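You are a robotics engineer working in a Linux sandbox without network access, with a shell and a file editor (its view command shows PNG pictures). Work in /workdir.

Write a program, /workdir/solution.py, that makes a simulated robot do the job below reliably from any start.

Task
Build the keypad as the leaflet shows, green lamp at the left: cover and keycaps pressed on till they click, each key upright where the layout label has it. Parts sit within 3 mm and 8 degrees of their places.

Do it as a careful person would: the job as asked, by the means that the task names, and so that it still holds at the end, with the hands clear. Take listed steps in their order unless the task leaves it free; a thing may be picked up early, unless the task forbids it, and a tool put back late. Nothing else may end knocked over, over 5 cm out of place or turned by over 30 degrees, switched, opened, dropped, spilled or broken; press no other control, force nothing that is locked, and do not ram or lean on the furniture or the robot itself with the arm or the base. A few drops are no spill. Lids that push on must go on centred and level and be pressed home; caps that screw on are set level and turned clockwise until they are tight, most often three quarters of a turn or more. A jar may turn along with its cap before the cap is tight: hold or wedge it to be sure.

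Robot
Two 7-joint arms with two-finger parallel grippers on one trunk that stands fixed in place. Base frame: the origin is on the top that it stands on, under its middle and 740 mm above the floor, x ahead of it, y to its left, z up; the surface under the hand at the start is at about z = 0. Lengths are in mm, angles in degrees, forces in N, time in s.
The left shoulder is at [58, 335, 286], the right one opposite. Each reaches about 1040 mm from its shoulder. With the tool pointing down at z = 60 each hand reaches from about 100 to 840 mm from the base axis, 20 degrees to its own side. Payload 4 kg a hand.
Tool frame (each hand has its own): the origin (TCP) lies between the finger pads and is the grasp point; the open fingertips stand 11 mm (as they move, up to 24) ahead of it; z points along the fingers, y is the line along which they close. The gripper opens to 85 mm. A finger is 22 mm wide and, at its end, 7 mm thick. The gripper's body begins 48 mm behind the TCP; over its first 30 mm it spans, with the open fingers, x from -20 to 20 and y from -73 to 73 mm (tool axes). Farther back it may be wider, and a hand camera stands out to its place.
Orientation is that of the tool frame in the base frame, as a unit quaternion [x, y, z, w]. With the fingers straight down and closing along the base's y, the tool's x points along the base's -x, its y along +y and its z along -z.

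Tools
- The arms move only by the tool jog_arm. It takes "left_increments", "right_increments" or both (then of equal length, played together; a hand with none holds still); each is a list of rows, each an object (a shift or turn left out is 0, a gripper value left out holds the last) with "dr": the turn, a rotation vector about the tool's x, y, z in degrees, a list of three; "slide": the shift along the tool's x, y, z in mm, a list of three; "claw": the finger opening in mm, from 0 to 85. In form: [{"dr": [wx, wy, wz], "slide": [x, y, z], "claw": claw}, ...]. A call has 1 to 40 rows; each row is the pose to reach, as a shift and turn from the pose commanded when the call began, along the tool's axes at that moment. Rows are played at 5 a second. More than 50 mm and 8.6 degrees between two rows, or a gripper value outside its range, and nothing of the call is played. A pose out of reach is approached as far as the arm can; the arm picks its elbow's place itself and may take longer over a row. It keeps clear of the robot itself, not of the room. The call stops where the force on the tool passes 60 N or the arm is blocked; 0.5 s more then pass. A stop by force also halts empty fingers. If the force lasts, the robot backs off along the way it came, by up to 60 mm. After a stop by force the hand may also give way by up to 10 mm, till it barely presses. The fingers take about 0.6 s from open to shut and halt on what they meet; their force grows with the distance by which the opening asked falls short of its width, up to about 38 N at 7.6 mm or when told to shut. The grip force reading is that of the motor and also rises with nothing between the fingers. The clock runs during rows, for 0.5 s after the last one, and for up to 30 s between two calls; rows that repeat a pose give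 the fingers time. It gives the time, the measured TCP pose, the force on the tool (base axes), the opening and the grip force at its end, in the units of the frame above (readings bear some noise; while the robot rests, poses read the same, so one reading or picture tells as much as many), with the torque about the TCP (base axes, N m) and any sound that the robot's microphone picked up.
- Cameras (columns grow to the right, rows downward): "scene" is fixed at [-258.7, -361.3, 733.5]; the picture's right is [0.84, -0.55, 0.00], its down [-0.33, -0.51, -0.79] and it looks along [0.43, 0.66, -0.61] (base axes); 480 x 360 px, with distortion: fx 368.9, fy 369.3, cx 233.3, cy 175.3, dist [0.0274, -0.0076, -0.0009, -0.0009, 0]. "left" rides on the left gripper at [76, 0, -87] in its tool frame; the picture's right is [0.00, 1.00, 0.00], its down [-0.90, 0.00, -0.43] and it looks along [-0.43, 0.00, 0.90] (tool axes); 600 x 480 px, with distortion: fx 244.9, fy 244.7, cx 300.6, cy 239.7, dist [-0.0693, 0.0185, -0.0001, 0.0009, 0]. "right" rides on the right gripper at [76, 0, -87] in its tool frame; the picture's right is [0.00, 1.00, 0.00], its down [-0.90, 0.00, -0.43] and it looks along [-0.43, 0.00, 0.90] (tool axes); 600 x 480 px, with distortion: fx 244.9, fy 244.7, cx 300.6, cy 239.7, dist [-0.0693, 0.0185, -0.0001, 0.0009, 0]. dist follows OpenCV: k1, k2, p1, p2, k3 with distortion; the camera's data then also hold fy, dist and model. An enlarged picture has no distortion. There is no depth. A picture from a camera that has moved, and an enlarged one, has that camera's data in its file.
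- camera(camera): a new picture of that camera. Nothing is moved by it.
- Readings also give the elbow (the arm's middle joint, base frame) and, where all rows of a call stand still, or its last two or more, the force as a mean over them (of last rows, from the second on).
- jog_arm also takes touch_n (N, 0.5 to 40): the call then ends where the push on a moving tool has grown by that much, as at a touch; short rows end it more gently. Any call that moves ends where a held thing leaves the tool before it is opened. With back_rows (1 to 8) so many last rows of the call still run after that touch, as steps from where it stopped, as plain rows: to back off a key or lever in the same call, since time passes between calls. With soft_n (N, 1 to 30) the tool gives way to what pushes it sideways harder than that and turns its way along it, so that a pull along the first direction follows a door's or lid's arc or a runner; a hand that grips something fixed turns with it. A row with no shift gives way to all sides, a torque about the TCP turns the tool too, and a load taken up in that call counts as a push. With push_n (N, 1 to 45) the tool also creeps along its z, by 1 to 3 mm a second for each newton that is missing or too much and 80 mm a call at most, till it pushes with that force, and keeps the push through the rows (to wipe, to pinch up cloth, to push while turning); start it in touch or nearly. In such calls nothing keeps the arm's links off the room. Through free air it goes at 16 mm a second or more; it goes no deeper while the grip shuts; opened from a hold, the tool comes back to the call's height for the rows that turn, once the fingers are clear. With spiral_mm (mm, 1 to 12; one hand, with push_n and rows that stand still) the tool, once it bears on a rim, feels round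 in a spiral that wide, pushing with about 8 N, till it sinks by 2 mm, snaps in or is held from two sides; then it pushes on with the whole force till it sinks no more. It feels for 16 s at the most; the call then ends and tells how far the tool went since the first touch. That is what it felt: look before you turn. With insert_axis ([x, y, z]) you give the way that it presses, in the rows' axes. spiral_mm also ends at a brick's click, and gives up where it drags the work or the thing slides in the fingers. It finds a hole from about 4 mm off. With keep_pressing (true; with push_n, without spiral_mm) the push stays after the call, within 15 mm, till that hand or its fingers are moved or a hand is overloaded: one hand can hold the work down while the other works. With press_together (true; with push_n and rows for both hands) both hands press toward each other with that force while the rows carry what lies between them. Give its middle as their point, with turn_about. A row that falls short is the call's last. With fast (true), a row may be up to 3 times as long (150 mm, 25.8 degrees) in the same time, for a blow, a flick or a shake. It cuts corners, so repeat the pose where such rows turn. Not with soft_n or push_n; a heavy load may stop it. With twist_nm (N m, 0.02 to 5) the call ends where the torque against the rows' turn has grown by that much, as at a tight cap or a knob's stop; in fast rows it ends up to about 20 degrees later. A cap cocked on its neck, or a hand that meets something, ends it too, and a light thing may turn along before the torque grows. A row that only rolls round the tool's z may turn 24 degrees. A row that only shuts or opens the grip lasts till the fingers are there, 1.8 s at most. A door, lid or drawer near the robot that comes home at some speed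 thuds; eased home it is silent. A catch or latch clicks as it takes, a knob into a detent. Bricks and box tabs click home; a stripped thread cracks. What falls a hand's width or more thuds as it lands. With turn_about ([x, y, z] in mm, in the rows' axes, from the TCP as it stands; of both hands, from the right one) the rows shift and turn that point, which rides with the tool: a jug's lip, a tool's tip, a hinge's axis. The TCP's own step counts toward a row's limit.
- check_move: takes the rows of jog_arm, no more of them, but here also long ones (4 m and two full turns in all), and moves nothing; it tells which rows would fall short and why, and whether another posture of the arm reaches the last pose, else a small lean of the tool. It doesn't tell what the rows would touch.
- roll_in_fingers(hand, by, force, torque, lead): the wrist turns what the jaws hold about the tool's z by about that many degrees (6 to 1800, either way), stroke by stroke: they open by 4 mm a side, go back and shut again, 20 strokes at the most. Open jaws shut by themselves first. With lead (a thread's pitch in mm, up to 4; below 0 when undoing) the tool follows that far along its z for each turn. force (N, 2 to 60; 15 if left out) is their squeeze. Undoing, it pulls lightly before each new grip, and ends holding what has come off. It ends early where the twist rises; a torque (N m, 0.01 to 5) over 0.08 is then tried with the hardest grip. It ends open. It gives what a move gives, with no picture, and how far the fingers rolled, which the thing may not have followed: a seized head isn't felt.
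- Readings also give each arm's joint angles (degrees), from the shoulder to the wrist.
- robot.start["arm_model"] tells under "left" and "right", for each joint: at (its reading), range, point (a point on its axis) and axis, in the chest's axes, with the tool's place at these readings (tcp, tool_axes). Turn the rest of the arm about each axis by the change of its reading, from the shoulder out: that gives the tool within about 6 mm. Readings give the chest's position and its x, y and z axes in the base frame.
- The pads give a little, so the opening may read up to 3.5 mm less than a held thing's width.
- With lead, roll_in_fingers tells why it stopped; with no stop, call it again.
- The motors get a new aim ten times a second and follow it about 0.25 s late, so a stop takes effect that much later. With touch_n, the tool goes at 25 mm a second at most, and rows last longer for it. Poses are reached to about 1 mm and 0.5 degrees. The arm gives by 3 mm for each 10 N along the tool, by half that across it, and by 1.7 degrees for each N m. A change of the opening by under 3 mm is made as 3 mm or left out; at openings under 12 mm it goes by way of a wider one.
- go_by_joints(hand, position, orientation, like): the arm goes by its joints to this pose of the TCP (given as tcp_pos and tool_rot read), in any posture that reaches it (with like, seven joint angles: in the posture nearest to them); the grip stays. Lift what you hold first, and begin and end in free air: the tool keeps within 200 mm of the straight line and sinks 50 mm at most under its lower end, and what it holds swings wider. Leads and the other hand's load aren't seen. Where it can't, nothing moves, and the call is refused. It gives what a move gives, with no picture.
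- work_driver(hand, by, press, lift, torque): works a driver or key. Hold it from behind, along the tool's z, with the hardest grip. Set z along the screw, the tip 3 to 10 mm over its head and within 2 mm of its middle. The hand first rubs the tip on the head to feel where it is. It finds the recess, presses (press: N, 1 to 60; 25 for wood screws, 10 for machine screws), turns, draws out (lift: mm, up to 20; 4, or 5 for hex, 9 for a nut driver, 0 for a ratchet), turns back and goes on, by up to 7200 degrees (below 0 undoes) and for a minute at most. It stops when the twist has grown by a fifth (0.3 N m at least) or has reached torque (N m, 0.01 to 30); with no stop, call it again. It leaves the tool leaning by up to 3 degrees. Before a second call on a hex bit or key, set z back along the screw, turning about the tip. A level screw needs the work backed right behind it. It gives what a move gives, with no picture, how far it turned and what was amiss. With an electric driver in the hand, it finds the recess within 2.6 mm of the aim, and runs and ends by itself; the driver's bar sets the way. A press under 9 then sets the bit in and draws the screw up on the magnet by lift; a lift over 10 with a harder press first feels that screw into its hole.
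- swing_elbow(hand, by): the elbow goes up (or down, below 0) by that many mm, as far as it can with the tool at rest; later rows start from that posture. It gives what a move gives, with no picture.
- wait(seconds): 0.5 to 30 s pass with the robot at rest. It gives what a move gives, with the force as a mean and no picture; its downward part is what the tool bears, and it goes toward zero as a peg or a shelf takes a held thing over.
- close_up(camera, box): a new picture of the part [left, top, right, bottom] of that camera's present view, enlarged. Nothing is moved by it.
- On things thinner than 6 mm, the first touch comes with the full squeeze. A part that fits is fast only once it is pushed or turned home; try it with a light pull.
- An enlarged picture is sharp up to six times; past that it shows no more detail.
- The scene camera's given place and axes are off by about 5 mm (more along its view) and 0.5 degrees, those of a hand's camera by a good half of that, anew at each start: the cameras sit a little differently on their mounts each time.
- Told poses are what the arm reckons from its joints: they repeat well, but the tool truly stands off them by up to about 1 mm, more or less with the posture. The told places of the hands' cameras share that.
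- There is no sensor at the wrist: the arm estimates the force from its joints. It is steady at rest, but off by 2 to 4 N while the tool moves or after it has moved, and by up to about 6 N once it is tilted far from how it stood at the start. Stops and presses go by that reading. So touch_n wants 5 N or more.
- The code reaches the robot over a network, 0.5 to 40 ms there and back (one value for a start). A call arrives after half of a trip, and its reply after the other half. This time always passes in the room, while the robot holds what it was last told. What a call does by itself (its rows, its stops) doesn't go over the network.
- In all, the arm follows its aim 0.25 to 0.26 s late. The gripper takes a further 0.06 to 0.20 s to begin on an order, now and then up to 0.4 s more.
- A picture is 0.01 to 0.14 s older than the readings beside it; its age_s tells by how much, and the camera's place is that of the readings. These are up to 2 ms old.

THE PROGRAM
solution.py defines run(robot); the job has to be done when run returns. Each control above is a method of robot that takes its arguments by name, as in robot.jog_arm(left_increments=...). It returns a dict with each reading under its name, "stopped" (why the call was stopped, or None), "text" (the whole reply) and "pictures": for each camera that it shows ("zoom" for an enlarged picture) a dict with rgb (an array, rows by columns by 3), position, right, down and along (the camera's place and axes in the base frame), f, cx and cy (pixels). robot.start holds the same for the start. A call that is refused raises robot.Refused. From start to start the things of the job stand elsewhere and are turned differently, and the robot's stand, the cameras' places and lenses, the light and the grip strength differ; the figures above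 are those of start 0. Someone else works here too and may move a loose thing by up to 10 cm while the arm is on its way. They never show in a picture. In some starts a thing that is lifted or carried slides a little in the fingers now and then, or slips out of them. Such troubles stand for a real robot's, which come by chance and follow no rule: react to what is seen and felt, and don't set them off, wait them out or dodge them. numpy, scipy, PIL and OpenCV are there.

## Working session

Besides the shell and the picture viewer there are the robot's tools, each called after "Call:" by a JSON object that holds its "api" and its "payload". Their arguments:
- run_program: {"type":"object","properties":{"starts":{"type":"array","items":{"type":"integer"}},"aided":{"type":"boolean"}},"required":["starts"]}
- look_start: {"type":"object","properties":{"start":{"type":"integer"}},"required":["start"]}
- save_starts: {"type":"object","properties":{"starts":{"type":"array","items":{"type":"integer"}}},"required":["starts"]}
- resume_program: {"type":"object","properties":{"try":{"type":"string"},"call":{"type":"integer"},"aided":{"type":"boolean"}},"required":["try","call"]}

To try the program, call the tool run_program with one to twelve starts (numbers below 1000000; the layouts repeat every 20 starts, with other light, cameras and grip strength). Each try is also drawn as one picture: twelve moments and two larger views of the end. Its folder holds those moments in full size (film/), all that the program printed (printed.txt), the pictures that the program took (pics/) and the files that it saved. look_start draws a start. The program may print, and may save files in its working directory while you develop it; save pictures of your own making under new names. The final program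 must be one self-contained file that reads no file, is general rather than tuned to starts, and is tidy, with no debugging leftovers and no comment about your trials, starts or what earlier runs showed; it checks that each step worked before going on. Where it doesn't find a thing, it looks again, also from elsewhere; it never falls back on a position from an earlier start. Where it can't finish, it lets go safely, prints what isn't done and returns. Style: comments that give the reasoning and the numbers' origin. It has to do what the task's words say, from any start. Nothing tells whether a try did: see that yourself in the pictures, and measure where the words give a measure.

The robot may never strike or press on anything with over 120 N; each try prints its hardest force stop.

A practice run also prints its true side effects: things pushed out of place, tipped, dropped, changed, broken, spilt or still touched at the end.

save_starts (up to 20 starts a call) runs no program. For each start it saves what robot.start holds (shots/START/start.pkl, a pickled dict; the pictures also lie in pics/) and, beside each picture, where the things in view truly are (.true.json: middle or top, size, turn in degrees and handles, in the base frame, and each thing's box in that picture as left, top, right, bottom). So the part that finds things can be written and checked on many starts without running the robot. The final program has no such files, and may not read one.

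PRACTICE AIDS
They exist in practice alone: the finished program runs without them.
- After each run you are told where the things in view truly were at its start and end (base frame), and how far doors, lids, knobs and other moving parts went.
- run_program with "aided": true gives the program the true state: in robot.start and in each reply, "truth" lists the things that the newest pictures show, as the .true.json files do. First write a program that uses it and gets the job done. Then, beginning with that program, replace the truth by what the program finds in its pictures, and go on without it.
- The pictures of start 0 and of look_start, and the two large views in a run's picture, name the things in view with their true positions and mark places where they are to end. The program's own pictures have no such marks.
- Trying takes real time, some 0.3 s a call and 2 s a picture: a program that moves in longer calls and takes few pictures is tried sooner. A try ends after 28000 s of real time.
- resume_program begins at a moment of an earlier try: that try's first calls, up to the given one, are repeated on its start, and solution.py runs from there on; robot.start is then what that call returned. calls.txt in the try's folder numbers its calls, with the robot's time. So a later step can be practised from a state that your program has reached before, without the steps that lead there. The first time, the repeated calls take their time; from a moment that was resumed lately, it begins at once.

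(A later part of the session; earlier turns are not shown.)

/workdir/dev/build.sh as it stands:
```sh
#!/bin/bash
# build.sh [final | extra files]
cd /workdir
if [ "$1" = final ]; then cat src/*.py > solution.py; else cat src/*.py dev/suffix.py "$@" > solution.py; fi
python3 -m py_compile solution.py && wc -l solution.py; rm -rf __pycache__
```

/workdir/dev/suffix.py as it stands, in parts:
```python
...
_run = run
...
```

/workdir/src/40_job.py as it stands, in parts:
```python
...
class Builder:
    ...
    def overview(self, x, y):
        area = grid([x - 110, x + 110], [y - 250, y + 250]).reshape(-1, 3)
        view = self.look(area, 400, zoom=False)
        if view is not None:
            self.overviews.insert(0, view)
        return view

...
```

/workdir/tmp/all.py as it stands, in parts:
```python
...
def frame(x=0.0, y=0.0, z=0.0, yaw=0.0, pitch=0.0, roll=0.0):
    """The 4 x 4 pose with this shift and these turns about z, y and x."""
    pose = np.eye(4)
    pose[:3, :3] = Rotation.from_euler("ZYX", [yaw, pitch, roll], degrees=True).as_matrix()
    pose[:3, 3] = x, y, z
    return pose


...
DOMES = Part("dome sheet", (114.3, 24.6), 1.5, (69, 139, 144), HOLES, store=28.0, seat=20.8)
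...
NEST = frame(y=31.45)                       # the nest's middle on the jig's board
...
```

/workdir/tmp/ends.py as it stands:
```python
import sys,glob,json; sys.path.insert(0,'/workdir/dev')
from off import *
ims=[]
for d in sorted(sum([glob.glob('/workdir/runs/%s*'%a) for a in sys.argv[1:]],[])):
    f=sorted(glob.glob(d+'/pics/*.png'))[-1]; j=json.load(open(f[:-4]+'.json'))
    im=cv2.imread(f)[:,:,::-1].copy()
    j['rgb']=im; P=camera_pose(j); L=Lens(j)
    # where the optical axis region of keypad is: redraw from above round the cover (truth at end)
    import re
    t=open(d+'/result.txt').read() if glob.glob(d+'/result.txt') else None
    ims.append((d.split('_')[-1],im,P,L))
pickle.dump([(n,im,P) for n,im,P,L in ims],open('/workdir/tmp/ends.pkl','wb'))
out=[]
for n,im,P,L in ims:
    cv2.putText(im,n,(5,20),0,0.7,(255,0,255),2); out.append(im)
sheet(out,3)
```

```bash
cd /workdir && sed -n 305,482p src/40_job.py && sed -n 545,690p src/40_job.py
cat > tmp/m.py <<'E'
import cv2,sys,numpy as np
ims=[]
for f in sys.argv[2:]:
    im=cv2.imread('/workdir/runs/'+f); im=cv2.resize(im,(450,360))
    cv2.putText(im,f.replace('/pics','').replace('_zoom.png','')[4:],(5,20),0,0.6,(255,0,255),2); ims.append(im)
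n=int(sys.argv[1])
while len(ims)%n: ims.append(ims[0]*0)
cv2.imwrite('/workdir/tmp/v2.png',np.vstack([np.hstack(ims[i:i+n]) for i in range(0,len(ims),n)]))
E
python3 tmp/m.py 4 082_start214/pics/161_zoom.png 082_start213/pics/{178,187,240,246,252,254,265,274,279,283,288}_zoom.png
```

```text
                    hand.travel(raised(aim, 12))
                    hand.feel_down(12)
            self.let_go(part)
        hand.lift(max(FREE_HEIGHT - hand.aim[2], 1))

    def persist(self, what, step):
        """Repeats a step till it finds its work done."""
        self.failed, self.snaps = [], self.link.snaps
        for _ in range(TRIES):
            try:
                if step():
                    return
            except Setback as setback:
                print(f"{what}: {setback}; trying again")
                self.recover()
        raise Stuck(f"{what} did not work in {TRIES} tries")

    def fingertip_over(self, top, turns=(0, 90, 180, 270), pitches=(0, -10, 10, -20, 20, -30, 30)):
        """Brings the shut fingertips over a pose on the jig; gives the aim at which they touch it.

        They stand as flat on it as the arm's reach allows.
        """
        grips = [(abs(pitch), fingertip_on(turn, pitch)) for turn in turns for pitch in pitches]
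        hand, grip = self.plan(KEY, grips, self.jig @ top)
        self.take(hand)
        self.failed.append(grip)
        aim = hand.aim_for(hand.jig @ top @ grip)
        # Where the hand is already, 12 mm clear the tops of the keys.
        near = np.linalg.norm((aim - hand.aim)[:2]) < 20
        hand.travel(raised(aim, 12), aim[2] + 12 if near else FREE_HEIGHT, claw=0)
        return aim

    def press(self, aim, due, drag):
        """Presses down from this aim till `due` parts in all have snapped home; True if they stay.

        The arm gives 1 mm for 3 N, so the depth past the touch sets the force: 7 mm
        for about 20 N, then more, up to the 45 N that a push fit may need. On the
        way, at about 6 N, the fingertips draw the thing aside by `drag`.
        """
        hand, depth = self.hand, 7
        hand.go(raised(aim, 2), step=6)
        hand.shift((0, 0, -4.5), (*drag, -4.5), (*drag, -4.5), (*drag, -2 - depth), step=1.5)
        while self.link.latched < due and hand.reading("force")[2] < 44 and depth < 20:
            hand.lift(-3, step=1.5)
            depth += 3
        hand.lift(depth + 12, step=3)
        return self.link.latched >= due

    def press_home(self, top, due):
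        """press() on a pose on the keypad, in several ways if need be.

        If the cover's skirt bears on the dome sheet's edge, it pops up again. Drawing
        it 2 or 3 mm to each side in turn lets the skirt drop round the sheet. That can
        also happen under a key, which is why the clicks are counted from the start.
        """
        aim = self.fingertip_over(self.keypad @ top)
        sides = [self.jig[:2, axis] * sign for axis in (1, 0) for sign in (1, -1)]
        drags = [(0, 0)] + [far * side for far in (2, 3) for side in sides]
        return any(self.press(aim, due, drag) for drag in drags)

    # --- the four layers

    def offset(self, part):
        """Looks at a long part: its pose, and frame()'s numbers for how it lies off its place."""
        pose, view = self.find(part)
        seat = sight_jig(view, self.hand.jig) @ self.keypad @ frame(z=part.seat)
        return pose, numbers(between(seat, pose))

    def lay(self, part):
        """One look at a long part: True if it is in its place, else it is brought there."""
        pose, off = self.offset(part)
        # Hung up on a pin or a guide, a part's middle is at least 3 mm too high. A thick part can
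        # seem 2.4 mm high and 3.5 degrees tilted when a strip of its flank is taken for its top.
        if (abs(off) < (2.2, 2.2, 2.0 if part in SHEETS else 3.0, 1.5, 1.6, 5.0)).all():
            # The cover's skirt has to go round the dome sheet, which has 1 mm of play on the
            # pins. Set down on its edge, the cover snaps home but pops up again.
            share = {PLATE: 1, DOMES: 0.65}.get(part, 0)
            self.keypad = self.keypad @ frame(share * off[0], share * off[1], 0, share * off[3])
            return True
        pins = moved(np.linalg.inv(frame(*off)), [(x, y, 0) for x, y, _ in HOLES])
        if part in SHEETS and abs(off[3]) < 15 and (abs(pins[:, :2]) < part.half).all():
            self.coax(part, off)
        elif part in SHEETS and (abs(off[:2]) < (150, 50)).all():
            # It has fallen onto the keypad: the fingers must miss the layer under it.
            self.carry(part, pose, max(0.5 - off[2] - HOLDS[part].corner, 0))
        else:
            self.carry(part, pose)
        return False

    def carry(self, part, pose, higher=0.0):
        """Takes a long part where it was seen, `higher` than usual, and lays it in its place."""
        grips = [(cost, frame(z=higher) @ grip) for cost, grip in grips_on(part)]
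        hand, grip = self.plan(part, grips, pose, self.jig @ self.keypad @ frame(z=part.seat))
        self.take(hand)
        self.failed.append(grip)
        hand.travel(raised(hand.aim_for(pose @ grip), 24), claw=HOLDS[part].wide)
        pose = measure(hand.picture(moved(pose, part.box(15))), part, pose, (4, 4, 2, 2, 1, 1), 5)
        if pose is None:
            raise Setback(f"the {part.name} is no longer where it was")
        self.set_down(part, self.seize(part, grip, pose))

    def set_down(self, part, grip):
        """Carries a long part to its place, and lowers it from look to look."""
        hand, hold = self.hand, HOLDS[part]
        width = hold.held / 49 if part is DOMES else 1.0
        jig = hand.jig
        hand.travel(hand.aim_for(jig @ self.keypad @ frame(z=hold.looks[0]) @ grip))
        for height in hold.looks:
            place = self.keypad @ frame(z=height)
            for _ in range(3):
                was = hand.aim_for(jig @ place @ grip, np.linalg.inv(grip))
                if abs(was - hand.aim).max() > 2:
                    hand.go(was)
                self.check_grip(part)
                view = hand.picture(moved(jig @ place, part.box(30)))
                pose = measure(view, part, view.tool @ np.linalg.inv(grip), (4, 2, 3, 2, 3, 2),
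                               8 if part in SHEETS else 6, width)
                if pose is None:
                    raise Setback(f"the {part.name} is not seen in the fingers")
                view.blinds.append((pose, *part.box(2)[[0, -1]]))
                jig, grip = sight_jig(view, jig), between(pose, view.tool)
                aim = hand.aim_for(jig @ place @ grip, np.linalg.inv(grip))
                if abs(aim - was).max() < 2:
                    break
        hand.settle(aim)
        if hold.low < height:
            hand.feel_down(height - hold.low + hand.aim[2] - aim[2])
        self.let_go(part)
        self.places[part] = jig @ self.keypad @ frame(z=part.seat)
        hand.lift(15, step=5)

    def coax(self, sheet, off):
        """Slides a sheet that hangs on its pins toward its place with a fingertip, to fall in.

        Lying on the plate it is too thin to be picked up again. If it is turned, the
        finger goes on the end that is further off. It stands between four domes, and
        has to push them with its broad side: the narrow one slips through.
        """
        x = 0 if abs(off[3]) < 0.4 else 3 * KEY_PITCH * np.sign(off[1] * off[3])
        lying = self.keypad @ frame(z=sheet.seat) @ frame(*off)
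        # The pins are on the far side, so the near edge is down, and stays put as the sheet falls.
        edge = (x, -sheet.half[1], 0)
        way = (moved(self.keypad, edge) - moved(lying, edge)) * (1, 1, 0)
        aim = self.fingertip_over(frame(*moved(lying, (x, 0, sheet.top))),
                                  (0, 180) if abs(way[1]) > abs(way[0]) else (90, 270), [0])
        hand = self.hand
        hand.settle(raised(aim, 6))
        # The smooth sheet is dragged with about 4 N on it. The rubber is only pushed
        # sideways: pressed down while it is tilted, it may wedge itself in the other.
        hand.lift(-7.5 if sheet is CIRCUIT else -5.5, step=1)
        # 2.5 mm more for the finger's play between the domes and for the arm's give. Downhill
        # it meets only the domes' narrow tops, which takes 2 mm more at a slope of 1 in 5.
        slope = max(unit(way) @ lying[:3, 2], 0)
        way += (2.5 + 10 * slope) * unit(way)
        way[2] = -slope * np.linalg.norm(way)
        hand.shift(hand.jig[:3, :3] @ way, step=np.linalg.norm(way) / 11)
        hand.lift(20, step=5)

    def close_cover(self):
        """Lays the cover and presses its middle till it clicks and stays, or else lays it anew."""
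        if not self.lay(COVER):
            return False
        if self.press_home(frame(z=COVER.seat + COVER.top + 1), 1):
            return True
        self.carry(COVER, self.find(COVER)[0])
        return False

    def follow_cover(self):
        """Finds the stems again: being pressed on shifts the cover by up to 2 mm."""
        _, off = self.offset(COVER)
        if (abs(off[:4]) > 4).any():
            raise Setback("the cover is not seen in its place")
        self.keypad = self.keypad @ frame(*off[:2], 0, off[3])
        return True

    # --- the keys

    def find_tray(self):
            if scores[index, slot] > 0:
                self.keys[slot] = found[index][2][slot]

    def read_key(self, view, slot, guess, radius, swing, known=True):
        """The pose of a slot's key near a guess, or None.

        A legend agrees by 0.7 or more even under gloss, other things by 0.5 at the
        most. Gloss can hide colour and bar, so they don't count for a `known` key.
        """
        agreement, doubt, poses = self.legends.match(view, guess, radius, swing)
        scores = agreement - (0 if known else doubt)
        return poses[slot] if scores[slot] > max(0.58, scores.max() - 0.03) else None

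    def bring_key(self, slot):
        """Takes a slot's key and leaves it resting on its stem."""
        hold, place = HOLDS[KEY], self.keypad @ stem_of(slot)
        hand, grip = self.plan(KEY, grips_on(KEY), self.keys[slot], self.jig @ place)
        self.take(hand)
        self.failed.append(grip)
        hand.travel(raised(hand.aim_for(self.keys[slot] @ grip), 20),
                    claw=hold.loose if self.on_stem(slot) else hold.wide)
        view = hand.picture(moved(self.keys[slot], KEY.box(14)))
        pose = self.read_key(view, slot, self.keys[slot], 8, 18, known=False)
        if pose is None:
            self.looked_in_vain.append((slot, self.keys[slot]))
            self.find_key(slot)
            raise Setback("the keycap is not seen where it was")
        grip = self.seize(KEY, grip, pose)

        hover = hand.jig @ place @ frame(z=hold.looks[0] - KEY.seat)
        hand.travel(hand.aim_for(hover @ grip))
        self.check_grip(KEY)
        view = hand.picture(moved(hover, KEY.box(14)))
        held = view.tool @ np.linalg.inv(grip)
        pose = self.read_key(view, slot, held, 8, 12)
        if pose is not None:    # else gloss hides it; the fingers' opening tells that it is there
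            # The fingers keep it square, but it may slide. Having slid down, it seems to have
            # come toward the camera; it is really further along the line of sight.
            sight = moved(pose, (0, 0, KEY.top)) - view.pose[:3, 3]
            nearer = max((held - pose)[:2, 3] @ sight[:2], 0)
            held[:3, 3] = pose[:3, 3] + sight * nearer / (sight[:2] @ sight[:2])
            grip = between(held, view.tool)
        self.feel_for_stem(raised(hand.aim_for(hover @ grip), hold.low - hold.looks[0]))
        self.let_go(KEY)
        self.keys[slot] = hand.jig @ place @ frame(z=1)
        hand.lift(18, step=6)

    def feel_for_stem(self, low):
        """Lowers the key in the hand toward this aim, till its socket is on the stem.

        The socket is a funnel. Within 2 mm of the stem it bears up to 3 mm early, and the
        key slides on when let go; further off, it bears on the stem's top, 4 mm early.
        It is not pushed on while it is held, as a finger would wedge against its neighbour.
        """
        hand = self.hand
        for x, y in sorted(itertools.product((0, 2, -2), repeat=2), key=np.linalg.norm):
            hand.settle(low + (x, y, 7, 0, 0))
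            hand.feel_down(hand.aim[2] - low[2])
            if hand.aim[2] < low[2] + 3:
                return
            hand.lift(3)
        raise Setback("the keycap does not go onto its stem")

    def on_stem(self, slot):
        """Whether a slot's key was last seen or put on its stem."""
        off = numbers(between(self.jig @ self.keypad @ stem_of(slot), self.keys[slot]))
        return (abs(off[:4]) < (5, 5, 5, 12)).all()

    def seen_on_stem(self, view, slot):
        """How far from its stem this view shows a slot's key upright, or None if it doesn't."""
        stem = self.hand.jig @ self.keypad @ stem_of(slot) @ frame(z=0.5)
        pose = self.read_key(view, slot, stem, 4, 12)
        return None if pose is None else between(stem, pose)[:2, 3]

    def missing(self, slots):
        """Those slots whose key is not seen on its stem from any of three sides."""
        keys, aims = moved(self.jig @ self.keypad @ frame(z=KEY.seat), COVER.box(10)), []
        while slots and len(aims) < 3:
            view = self.look(keys, 150, aims)
            aims.append(self.hand.aim)
            slots = [slot for slot in slots if not view or self.seen_on_stem(view, slot) is None]
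        return slots

    def mount(self, slot):
        """Brings a slot's key unless it is on its stem, looks at it there and presses it home."""
        if slot not in self.keys:
            self.find_key(slot)
        off = None
        if not self.on_stem(slot):
            self.bring_key(slot)
            off = self.seen_on_stem(self.hand.picture(moved(self.keys[slot], KEY.box(14))), slot)
        if off is not None:
            # Each key shows where the stems really are, to 0.5 mm; the next ones profit by it.
            self.keypad = self.keypad @ frame(*0.4 * off)
        elif self.missing([slot]):
            self.find_key(slot)
            raise Setback("the keycap is not seen on its stem")
        # A key that may have clicked is not pulled at. If a click is still wanting then,
        # the presses on the next keys go on trying for it.
        if (self.press_home(stem_of(slot) @ frame(z=KEY.top + 1), slot + 2)
                or self.link.snaps > self.snaps):
            return True
        self.bring_key(slot)
        return False

    def steps(self):
        """The leaflet's steps: a name and a function for persist() each."""
        yield "calibrating on the jig", lambda: self.calibrate() is None
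        for part in (PLATE, CIRCUIT, DOMES):
            yield f"laying the {part.name}", partial(self.lay, part)
        yield "laying and pressing the cover", self.close_cover
        yield "checking the cover", self.follow_cover
        for slot, (row, column) in enumerate(SLOTS):
            yield f"key {column + 1} of the {('far', 'near')[row]} row", partial(self.mount, slot)

    def verdict(self):
        """A last look at all keys, and a count of the clicks."""
        wrong = [slot + 1 for slot in self.missing(range(len(SLOTS)))]
        if wrong:
            return f"Not done: keys {wrong}, in the leaflet's order, are not seen in their places."
        if self.link.latched <= len(SLOTS):
            return "Not done: the cover or a key was not heard to click and stay."
        return "The keypad is built."


def run(robot):
    builder = Builder(robot)
    step = "finding the jig"
    try:
        builder.hands[1].park()
        builder.find_jig()
        for step, work in builder.steps():
            builder.persist(step, work)
        print(builder.verdict())
    except (Stuck, Setback) as reason:
        print(f"Stopped: {reason}. Not done: {step}, and all that follows it.")
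    try:
        builder.recover()
        builder.hand.park()
    except Setback as reason:
        print(f"The hand is not parked: {reason}")
```

View /workdir/tmp/v2.png

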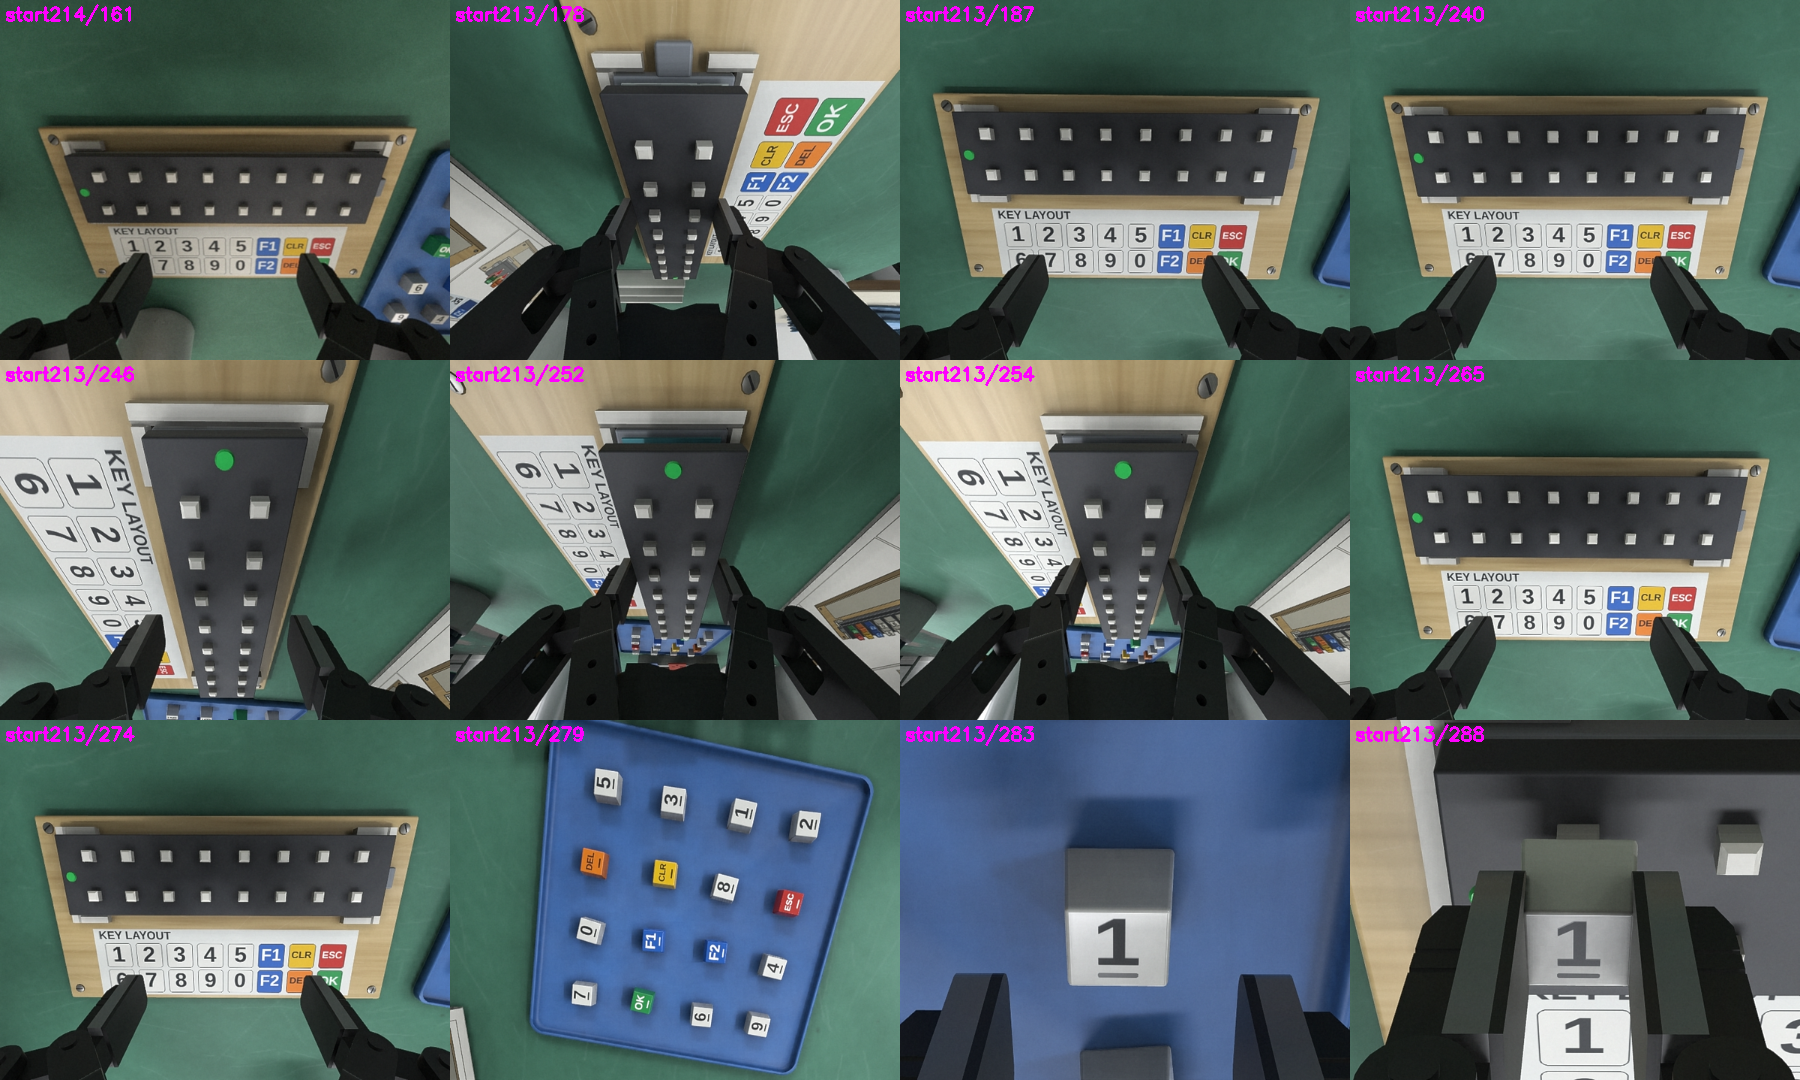

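```bash
cd /workdir && cp solution.py tmp/final_solution.py && cat runs/079_start147/printed.txt && wc -l runs/079_start147/calls.txt && tail -32 runs/079_start147/calls.txt | tr '\n' ';' && echo && ls dev && cat dev/suffix.py && sed -n 78,176p src/40_job.py && sed -n 225,262p src/40_job.py
```

```text
laying and pressing the cover: the cover is no longer where it was; trying again
laying and pressing the cover: no hand can reach the cover and its place; trying again
laying and pressing the cover: no hand can reach the cover and its place; trying again
laying and pressing the cover: no hand can reach the cover and its place; trying again
laying and pressing the cover: no hand can reach the cover and its place; trying again
laying and pressing the cover: no hand can reach the cover and its place; trying again
laying and pressing the cover: no hand can reach the cover and its place; trying again
laying and pressing the cover: no hand can reach the cover and its place; trying again
laying and pressing the cover: no hand can reach the cover and its place; trying again
laying and pressing the cover: no hand can reach the cover and its place; trying again
Stopped: laying and pressing the cover did not work in 10 tries. Not done: laying and pressing the cover, and all that follows it.
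173 runs/079_start147/calls.txt
142 222.6 s jog_arm;143 222.6 s camera;144 225.3 s jog_arm;145 225.3 s close_up;146 226.3 s jog_arm;147 227.7 s jog_arm;148 227.7 s close_up;149 228.7 s jog_arm;150 230.0 s jog_arm;151 230.1 s close_up;152 231.1 s jog_arm;153 232.4 s jog_arm;154 232.4 s close_up;155 233.4 s jog_arm;156 234.8 s jog_arm;157 234.8 s close_up;158 235.8 s jog_arm;159 237.2 s jog_arm;160 237.2 s close_up;161 238.2 s jog_arm;162 239.5 s jog_arm;163 239.6 s close_up;164 240.6 s jog_arm;165 241.9 s jog_arm;166 241.9 s close_up;167 242.9 s jog_arm;168 244.3 s jog_arm;169 244.3 s close_up;170 245.3 s jog_arm;171 246.2 s jog_arm;172 249.7 s jog_arm;173 252.6 s jog_arm;
base.py
build.sh
l.sh
mode.py
mont.py
off.py
p1.py
p2.py
p3.py
p4.py
p5.py
p6.py
p7.py
reg.py
s.sh
suffix.py
vis.py


# ---- development only
import pickle as _pk, traceback as _tb, time as _time
np.set_printoptions(suppress=True, precision=2, linewidth=200)
_LOG = []
_T = {}
def log(*a):
    _LOG.append(' '.join(str(x) for x in a))
class _Rec:
    def __init__(s, robot):
        s._r = robot; s.start = robot.start; s.Refused = robot.Refused; s.calls = []
    def __getattr__(s, name):
        def f(**kw):
            r = getattr(s._r, name)(**kw)
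            c = dict(r)
            if c.get('pictures'):
                c['pictures'] = {k: {**p, 'rgb': cv2.imencode('.png', p['rgb'])[1]} for k, p in c['pictures'].items()}
            s.calls.append((name, kw, c))
            n = len(s.calls); _T['n'] = n
            if r.get('truth'): _T['truth'] = r['truth']
            if 'time' in r:
                h = 'right' if ('right_increments' in kw or kw.get('hand') == 'right') else 'left'
                extra = [l for l in r['text'].split('\n') if not l.startswith(('left_', 'right_', 'chest', 'time', 'left joints', 'right joints'))]
                rows = kw.get(h + '_increments', [])
                T = np.eye(4); T[:3, :3] = Rotation.from_quat(r[h + '_tool_rot']).as_matrix(); T[:3, 3] = r[h + '_tcp_pos']
                log(f'   #{n} t={r["time"]:.1f} {h[0]} {name if name != "jog_arm" else len(rows)}', aim_for(T, -180), 'F', r[h + '_force'], 'w', r[h + '_width'], r[h + '_grasp_force'],
                    'j', [round(j) for j in r[h + '_joint angles']], ' | '.join(e[:110] if 'changed by' in e else e[:400] for e in extra))
            else:
                log(f'   #{n} {name}', kw.get('box', ''))
            return r
        return f
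def _truth(name, near=None):
    out = [t for t in _T.get('truth', []) if name in t['name']]
    if near is not None: out = sorted(out, key=lambda t: np.linalg.norm(np.array(t['centre'][:2]) - near[:2]))[:1]
    return [(t['centre'], t['yaw'], t['tilt'], t['foot_top_z']) for t in out]
_measure = measure
def measure(view, part, guess, spread, reach, width=1.0):
    p = _measure(view, part, guess, spread, reach, width)
    if reach != 8 or p is not None:
        log('  measure', part.name, reach, None if p is None else numbers(p), '' if p is None else ('vs guess', numbers(between(guess, p))), _truth(part.name.split()[0]) if part is not JIG else '')
    return p
_sight = sight_jig
def sight_jig(view, jig):
    p = _sight(view, jig); log('  sight_jig', numbers(between(jig, p))[:4]); return p
_cal = calibrate
def calibrate(views, s):
    e, j = _cal(views, s); log('  calibrate', numbers(e), numbers(j @ NEST)); return e, j
_read = Builder.read_key
def _rk(self, view, slot, guess, radius, swing, known=True):
    sc, db, ps = self.legends.match(view, guess, radius, swing)
    if not known: sc = sc - db
    log('  read', slot, '%.2f other %.2f' % (sc[slot], np.delete(sc, slot).max()), numbers(ps[slot]), 'vs guess', numbers(between(guess, ps[slot]))[[0, 1, 3]], _truth('keycap', guess[:3, 3]))
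    return _read(self, view, slot, guess, radius, swing, known)
Builder.read_key = _rk
_note = Builder.note_keys
def _nk(self, *a):
    _note(self, *a); log('  keys', {int(k): numbers(v)[:4].round().astype(int).tolist() for k, v in sorted(self.keys.items())}, 'gain', self.hand.gain)
Builder.note_keys = _nk
_persist = Builder.persist
def _ps(self, what, step):
    log('==', what); _persist(self, what, step)
Builder.persist = _ps
_print = print
def print(*a):
    log('!!', *a); _print('#%s' % _T.get('n'), *a)
_run = run
def run(robot):
    rec = _Rec(robot); t0 = _time.time()
    try:
        (globals().get('probe') or _run)(rec)
    except Exception:
        print(_tb.format_exc())
    finally:
        _print('calls', len(rec.calls), 'real s', round(_time.time() - t0))
        open('log.txt', 'w').write('\n'.join(_LOG) + '\n')
        if True:
            _pk.dump((robot.start, rec.calls), open('calls.pkl', 'wb'))

TRIES = 10


class Builder:
    def __init__(self, robot):
        self.link = Link(robot)
        self.hands = [Hand(self.link, side) for side in ("left", "right")]
        self.hand = self.hands[0]   # the one at work; the other is parked
        self.jig = None             # roughly; each hand has its own finer pose for it
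        self.keypad = NEST          # the keypad's middle on the jig
        self.legends = None
        self.overviews = []         # wide pictures, the newest first
        self.places = {}            # where each long part was last seen or put
        self.keys = {}              # the same for each slot's key
        self.looked_in_vain = []    # slots and poses at which their key was not seen from close by
        self.tray = None
        self.taken = None           # the part in the hand, and the aim and the snaps at its pick-up
        self.failed = []            # the grips that have been used in the present step
        self.snaps = 0              # how many there were before that step

    # --- looking

    def take(self, hand):
        """Makes this the hand at work."""
        if hand is not self.hand:
            self.hand.park()
            self.hand = hand
        if hand.jig is None and self.jig is not None:
            self.calibrate()

    def look(self, points, distance, unlike=(), zoom=True):
        """A picture of these points from above, by the hand at work if it can; else None."""
        for hand in sorted(self.hands, key=lambda hand: hand is not self.hand):
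            aim = hand.vantage(points, distance, unlike)
            if aim is not None:
                self.take(hand)
                hand.travel(aim, claw=85)
                return hand.picture(points if zoom else None)
        return None

    def overview(self, x, y):
        area = grid([x - 110, x + 110], [y - 250, y + 250]).reshape(-1, 3)
        view = self.look(area, 400, zoom=False)
        if view is not None:
            self.overviews.insert(0, view)
        return view

    def find_jig(self):
        """Looks along the table, at the distance where the arms work best."""
        for x, y in itertools.product((280, 430, 150), (330, -30, 680, -380)):
            view = self.overview(x, y)
            for pose in search(view, JIG, 0, (x, y), 400) if view else ():
                self.jig = pose
                for hand in self.hands:     # the leaflet's foot is 155 mm or more behind the nest
                    hand.leaflet = (pose @ NEST)[0, 3] + 155
                return
        raise Stuck("the jig was not found")

    def calibrate(self):
        """Calibrates the camera of the hand at work on the jig, and reads the label."""
        hand, aims = self.hand, []

        def view_of(points, distance, lean):
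            aim = hand.vantage(points.reshape(-1, 3), distance, aims, lean)
            if aim is None:
                return None
            aims.append(aim)
            hand.travel(aim, claw=85)
            return hand.picture(points.reshape(-1, 3))

        for _ in range(4):
            whole = view_of(moved(self.jig, JIG.box(12)), 230, 10)
            # With the keypad in its nest, search() can no longer tell the jig's way round.
            sighting = whole and next(search(whole, JIG, 0, self.jig[:3, 3], 30),
                                      refine(whole, JIG, self.jig))
            if sighting is not None:
                break
        else:
            raise Setback(f"the {hand.side} camera gets no good view of the jig")
        jig = frame(*sighting[:2, 3], 0, numbers(sighting)[3])
        # Close views of its two ends, some leaning, tell the camera's turn from the jig's.
        views = [view_of(moved(jig, grid([70 * end, 155 * end], [-85, 85], JIG.top)), 130, lean)
                 for end, lean in ((-1, 10), (-1, -16), (1, -16), (1, 10))]
        views = [whole, *filter(None, views + [view_of(moved(jig, JIG.box(12)), 230, 10)])]
        hand.mount_error, jig = calibrate(views, sighting)

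        # The blank head of the label shows what this camera makes of white.
        blank = moved(jig, grid(np.linspace(-20, 100, 25), [-14, -17], JIG.top))
        for view in views:
            view.pose = view.told @ hand.mount_error
        whites = np.vstack([view.colours(blank)[view.shows(blank)] for view in views])
        hand.gain = hand.gain * PAPER / np.median(whites, axis=0)
        if self.legends is None:
            aims.clear()
            view = view_of(moved(jig, LABEL[:, :3]), 150, 10) or whole
            self.legends = Legends(view, sight_jig(view, jig))
        hand.jig = self.jig = jig

    def find(self, part):
        """A long part's pose, and the picture from close above that shows it."""
        looks = []      # a second look at the same spot is from another side, because of gloss
        for pose in self.leads(part):
            for _ in range(2):      # a part that the picture cuts off gets a look of its own
                unlike = [aim for spot, aim in looks if np.linalg.norm(spot - pose[:3, 3]) < 30]
                view = self.look(moved(pose, part.box(22)), 170, unlike)
                looks.append((pose[:3, 3], self.hand.aim))
                pose = view and self.recognise(view, part, pose)
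                if pose is None:
                    break
                if view.shows(moved(pose, part.outline[:, :3])).mean() > 0.9:
                    self.places[part] = pose
                    return pose, view
        raise Stuck(f"the {part.name} was not found")

    # --- handling

    def plan(self, part, grips, *poses):
        """Of these grips the best one with which a hand can bring a part through these poses."""
        choices = []
        for hand, (cost, grip) in itertools.product(self.hands, grips):
            aims = np.array([hand.aim_for(pose @ grip) for pose in poses])
            margins = np.minimum(hand.margins(aims), hand.margins(raised(aims, 40)))
            # Where a part lies there is no leaflet, so a finger may feel its way behind it.
            margins[0, -1] += max(poses[0][0, 3] + part.half[1] + 10 - hand.leaflet, 0)
            room = margins.min()
            if room > -10:      # at a pinch: every margin has 15 mm or more to spare
                cost += (0.3 * hand.effort(np.vstack([hand.aim, aims[:-1]]), aims).sum()
                         + 0.5 * max(30 - room, 0) + 60 * (room < 0) + 40 * (hand is not self.hand)
                         + 20 * sum(kinship(grip, other) for other in self.failed))
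                choices.append((cost, hand, grip, aims))
        for _, hand, grip, aims in sorted(choices, key=lambda choice: choice[0]):
            aims[:, 2] = FREE_HEIGHT
            if hand.route(aims[0], aims[-1], balls_round(part, grip)) is not None:
                return hand, grip
        raise Setback(f"no hand can reach the {part.name} and its place")
```

```bash
cd /workdir && cat > dev/p8.py <<'E'

def probe(robot):
    # resumed with the plate and both sheets in the nest, and the cover next to the leaflet
    def fj(self):
        self.jig = frame(275 - 31.45, -62, 0, -90)
        self.overview(280, -30)
        for hand in self.hands:
            hand.leaflet = (self.jig @ NEST)[0, 3] + 155
    Builder.find_jig = fj
    steps = Builder.steps
    def st(self):
        self.places[DOMES] = self.jig @ NEST @ frame(z=DOMES.seat)
        for name, work in steps(self):
            if name not in ("laying the back plate", "laying the circuit sheet"):
                yield name, work
    Builder.steps = st
    _run(robot)
E
dev/build.sh dev/p8.py; sed -n 177,224p src/40_job.py
```

```text
1763 solution.py
    def leads(self, part):
        """Poses at which a long part may lie, either way round.

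        First the last known, then those in old and in new overviews.
        """
        if part in self.places:
            yield self.places[part]
        middle = self.places.get(part, self.jig)[:2, 3]
        spots = [middle] + sorted(
            (np.array([x, self.jig[1, 3] + y]) for x in (100, 340) for y in (-250, 0, 250, 480)),
            key=lambda spot: np.linalg.norm(spot - middle))
        old = [] if part in self.places else list(self.overviews)
        for view in itertools.chain(old, (self.overview(*spot) for spot in spots)):
            for level in self.levels(part) if view else ():
                yield from filter(self.is_no_decoy, search(
                    view, part, level, self.jig[:3, 3] + (0, 100, 0), 520, refine))

    def is_no_decoy(self, pose):
        """The label, the robot's foot and the other kit beyond the tray can pass for a long part.

        So can a wider thing, which then seems to float above the rack's height.
        """
        x, y, z = between(self.jig, pose)[:3, 3]
        return not (abs(x) < 20 and abs(y + 41) < 12) and pose[0, 3] > -70 and x < 380 and z < 44

    def levels(self, part):
        """Heights to try: as laid out; once handled, also on the table, the jig and the rack."""
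        if part not in self.places:
            return [part.store]
        return sorted((0, 14, 26), key=lambda level: abs(level - self.places[part][2, 3]))

    def recognise(self, view, part, lead):
        """A long part's pose in a picture from close above a lead, or None."""
        def candidates():
            yield confirm(view, part, lead)
            yield from search(view, part, lead[2, 3], lead[:3, 3], 110)
            if part in self.places:     # it has been handled, and may have fallen
                yield confirm(view, part, leaning(view, part, lead))

        for pose in candidates():
            # A fit to only a piece of the part seems to lie under the table.
            if pose is None or pose[2, 3] < -6 or not self.is_no_decoy(pose):
                continue
            # Gloss and shade can make the plate and the circuit sheet equally bright.
            if part in (DOMES, COVER) or is_printed(view, part, pose) == (part is CIRCUIT):
                return pose
        return None
```

Call:
{"api": "resume_program", "payload": {"try": "079_start147", "call": 173}}

```text
start 147: the program ran to its end; ended at 947 s after 447 calls; force stops 0; side effects: none; picture: runs/083_start147/film.png
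truly, at the start (base frame, mm): keypad back plate middle [56.0, 166.0, 7.0], turned -164.0 degrees; keypad circuit sheet middle [382.0, 230.0, 28.0], turned -91.0 degrees; rubber dome sheet middle [300.0, 234.0, 31.0], turned -89.0 degrees; keypad cover middle [391.0, -66.0, 8.0], turned -90.0 degrees; keycap middle [221.0, -420.0, 12.0], turned -90.0 degrees; keycap middle [174.0, -422.0, 12.0], turned -84.0 degrees; keycap middle [272.0, -418.0, 12.0], turned -87.0 degrees; keycap middle [171.0, -318.0, 12.0], turned -92.0 degrees; keycap middle [321.0, -420.0, 12.0], turned -87.0 degrees; keycap middle [270.0, -320.0, 12.0], turned -84.0 degrees; keycap middle [270.0, -370.0, 12.0], turned -86.0 degrees; keycap middle [172.0, -368.0, 12.0], turned -90.0 degrees; keycap middle [220.0, -268.0, 12.0], turned -85.0 degrees; keycap middle [319.0, -267.0, 12.0], turned -86.0 degrees; keycap middle [223.0, -369.0, 12.0], turned -93.0 degrees; keycap middle [172.0, -270.0, 12.0], turned -89.0 degrees
truly, at the end (base frame, mm): keypad back plate middle [275.0, -68.0, 19.0], turned -90.0 degrees; keypad cover middle [275.0, -62.0, 28.0], turned -90.0 degrees; keycap middle [288.0, 32.0, 38.0], turned -90.0 degrees; keycap middle [288.0, 5.0, 38.0], turned -90.0 degrees; keycap middle [288.0, -22.0, 38.0], turned -90.0 degrees; keycap middle [288.0, -49.0, 38.0], turned -90.0 degrees; keycap middle [288.0, -76.0, 38.0], turned -90.0 degrees; keycap middle [288.0, -103.0, 38.0], turned -90.0 degrees; keycap middle [288.0, -130.0, 38.0], turned -92.0 degrees; keycap middle [288.0, -157.0, 38.0], turned -88.0 degrees; keycap middle [261.0, 32.0, 38.0], turned -90.0 degrees; keycap middle [261.0, 5.0, 38.0], turned -91.0 degrees; keycap middle [261.0, -22.0, 38.0], turned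 -93.0 degrees; keycap middle [261.0, -49.0, 38.0], turned -89.0 degrees; keycap middle [261.0, -76.0, 38.0], turned -90.0 degrees; keycap middle [261.0, -103.0, 38.0], turned -90.0 degrees
#443 The keypad is built.
calls 447 real s 792
```

```bash
cd /workdir && dev/build.sh final && cmp solution.py tmp/final_solution.py && cmp solution.py runs/082_start219/solution.py && echo "final restored" && md5sum solution.py && grep -cE '_LOG|pickle|truth|probe' solution.py; grep -n "measure cover\|^==" runs/083_start147/log.txt | head -14 | cut -c1-150; python3 tmp/ends.py 083; python3 - <<'E'
import cv2
im=cv2.imread('/workdir/tmp/v.png'); cv2.imwrite('/workdir/tmp/v.png',im[:480,:600])
E
```

```text
1668 solution.py
final restored
6ee382109f8fa1286550837d3cfe3e92  solution.py
0
40:== calibrating on the jig
67:== laying the dome sheet
73:== laying and pressing the cover
74:  measure cover 8 [401.    15.53  -0.07  89.68  -0.03  -0.3 ] ('vs guess', array([-0.05,  0.11, -0.07, -0.32, -0.03, -0.3 ])) []
75:  measure cover 8 [401.04  15.52  -0.14  89.68  -0.06  -0.5 ] ('vs guess', array([-0.01, -0.03, -0.07, -0.  , -0.03, -0.2 ])) []
78:  measure cover 8 [401.2   15.21  -0.79  89.76  -0.19  -0.22] ('vs guess', array([-0.31, -0.16, -0.66,  0.08, -0.13,  0.28])) []
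79:  measure cover 8 [401.2   15.19  -0.79  89.77  -0.21  -0.18] ('vs guess', array([-0.02,  0.01,  0.01,  0.  , -0.02,  0.05])) []
85:  measure cover 5 [401.31  15.04  -0.65 -90.3    0.12   0.12] ('vs guess', array([ 0.15,  0.11,  0.14, -0.07, -0.09, -0.06])) []
91:  measure cover 6 [274.2  -61.25  39.76 -90.38   0.28  -0.38] ('vs guess', array([-0.27,  0.03, -0.06, -0.16,  0.25, -0.18])) []
95:  measure cover 6 [275.4  -61.78  29.79 -90.33   0.06   0.04] ('vs guess', array([-0.58, -0.22,  0.42, -0.04,  0.02, -0.01])) []
108:  measure cover 8 [274.34 -62.1   20.83 -90.    -0.1    0.03] ('vs guess', array([ 0.34, -0.54,  0.95,  0.16, -0.1 ,  0.03])) []
109:  measure cover 8 [274.34 -62.07  20.84 -90.    -0.13   0.04] ('vs guess', array([-0.03,  0.  ,  0.  ,  0.  , -0.02,  0.01])) []
128:== checking the cover
131:  measure cover 8 [274.09 -62.67  19.41 -89.96  -0.11   0.07] ('vs guess', array([ 0.6 , -0.26, -1.43,  0.04,  0.02,  0.03])) []
```

View /workdir/tmp/v.png

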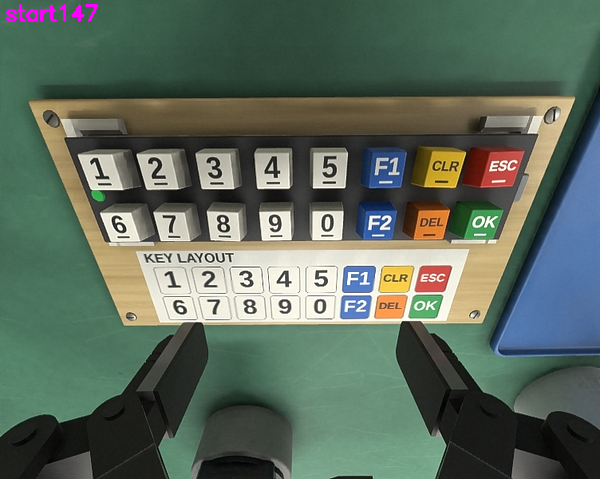

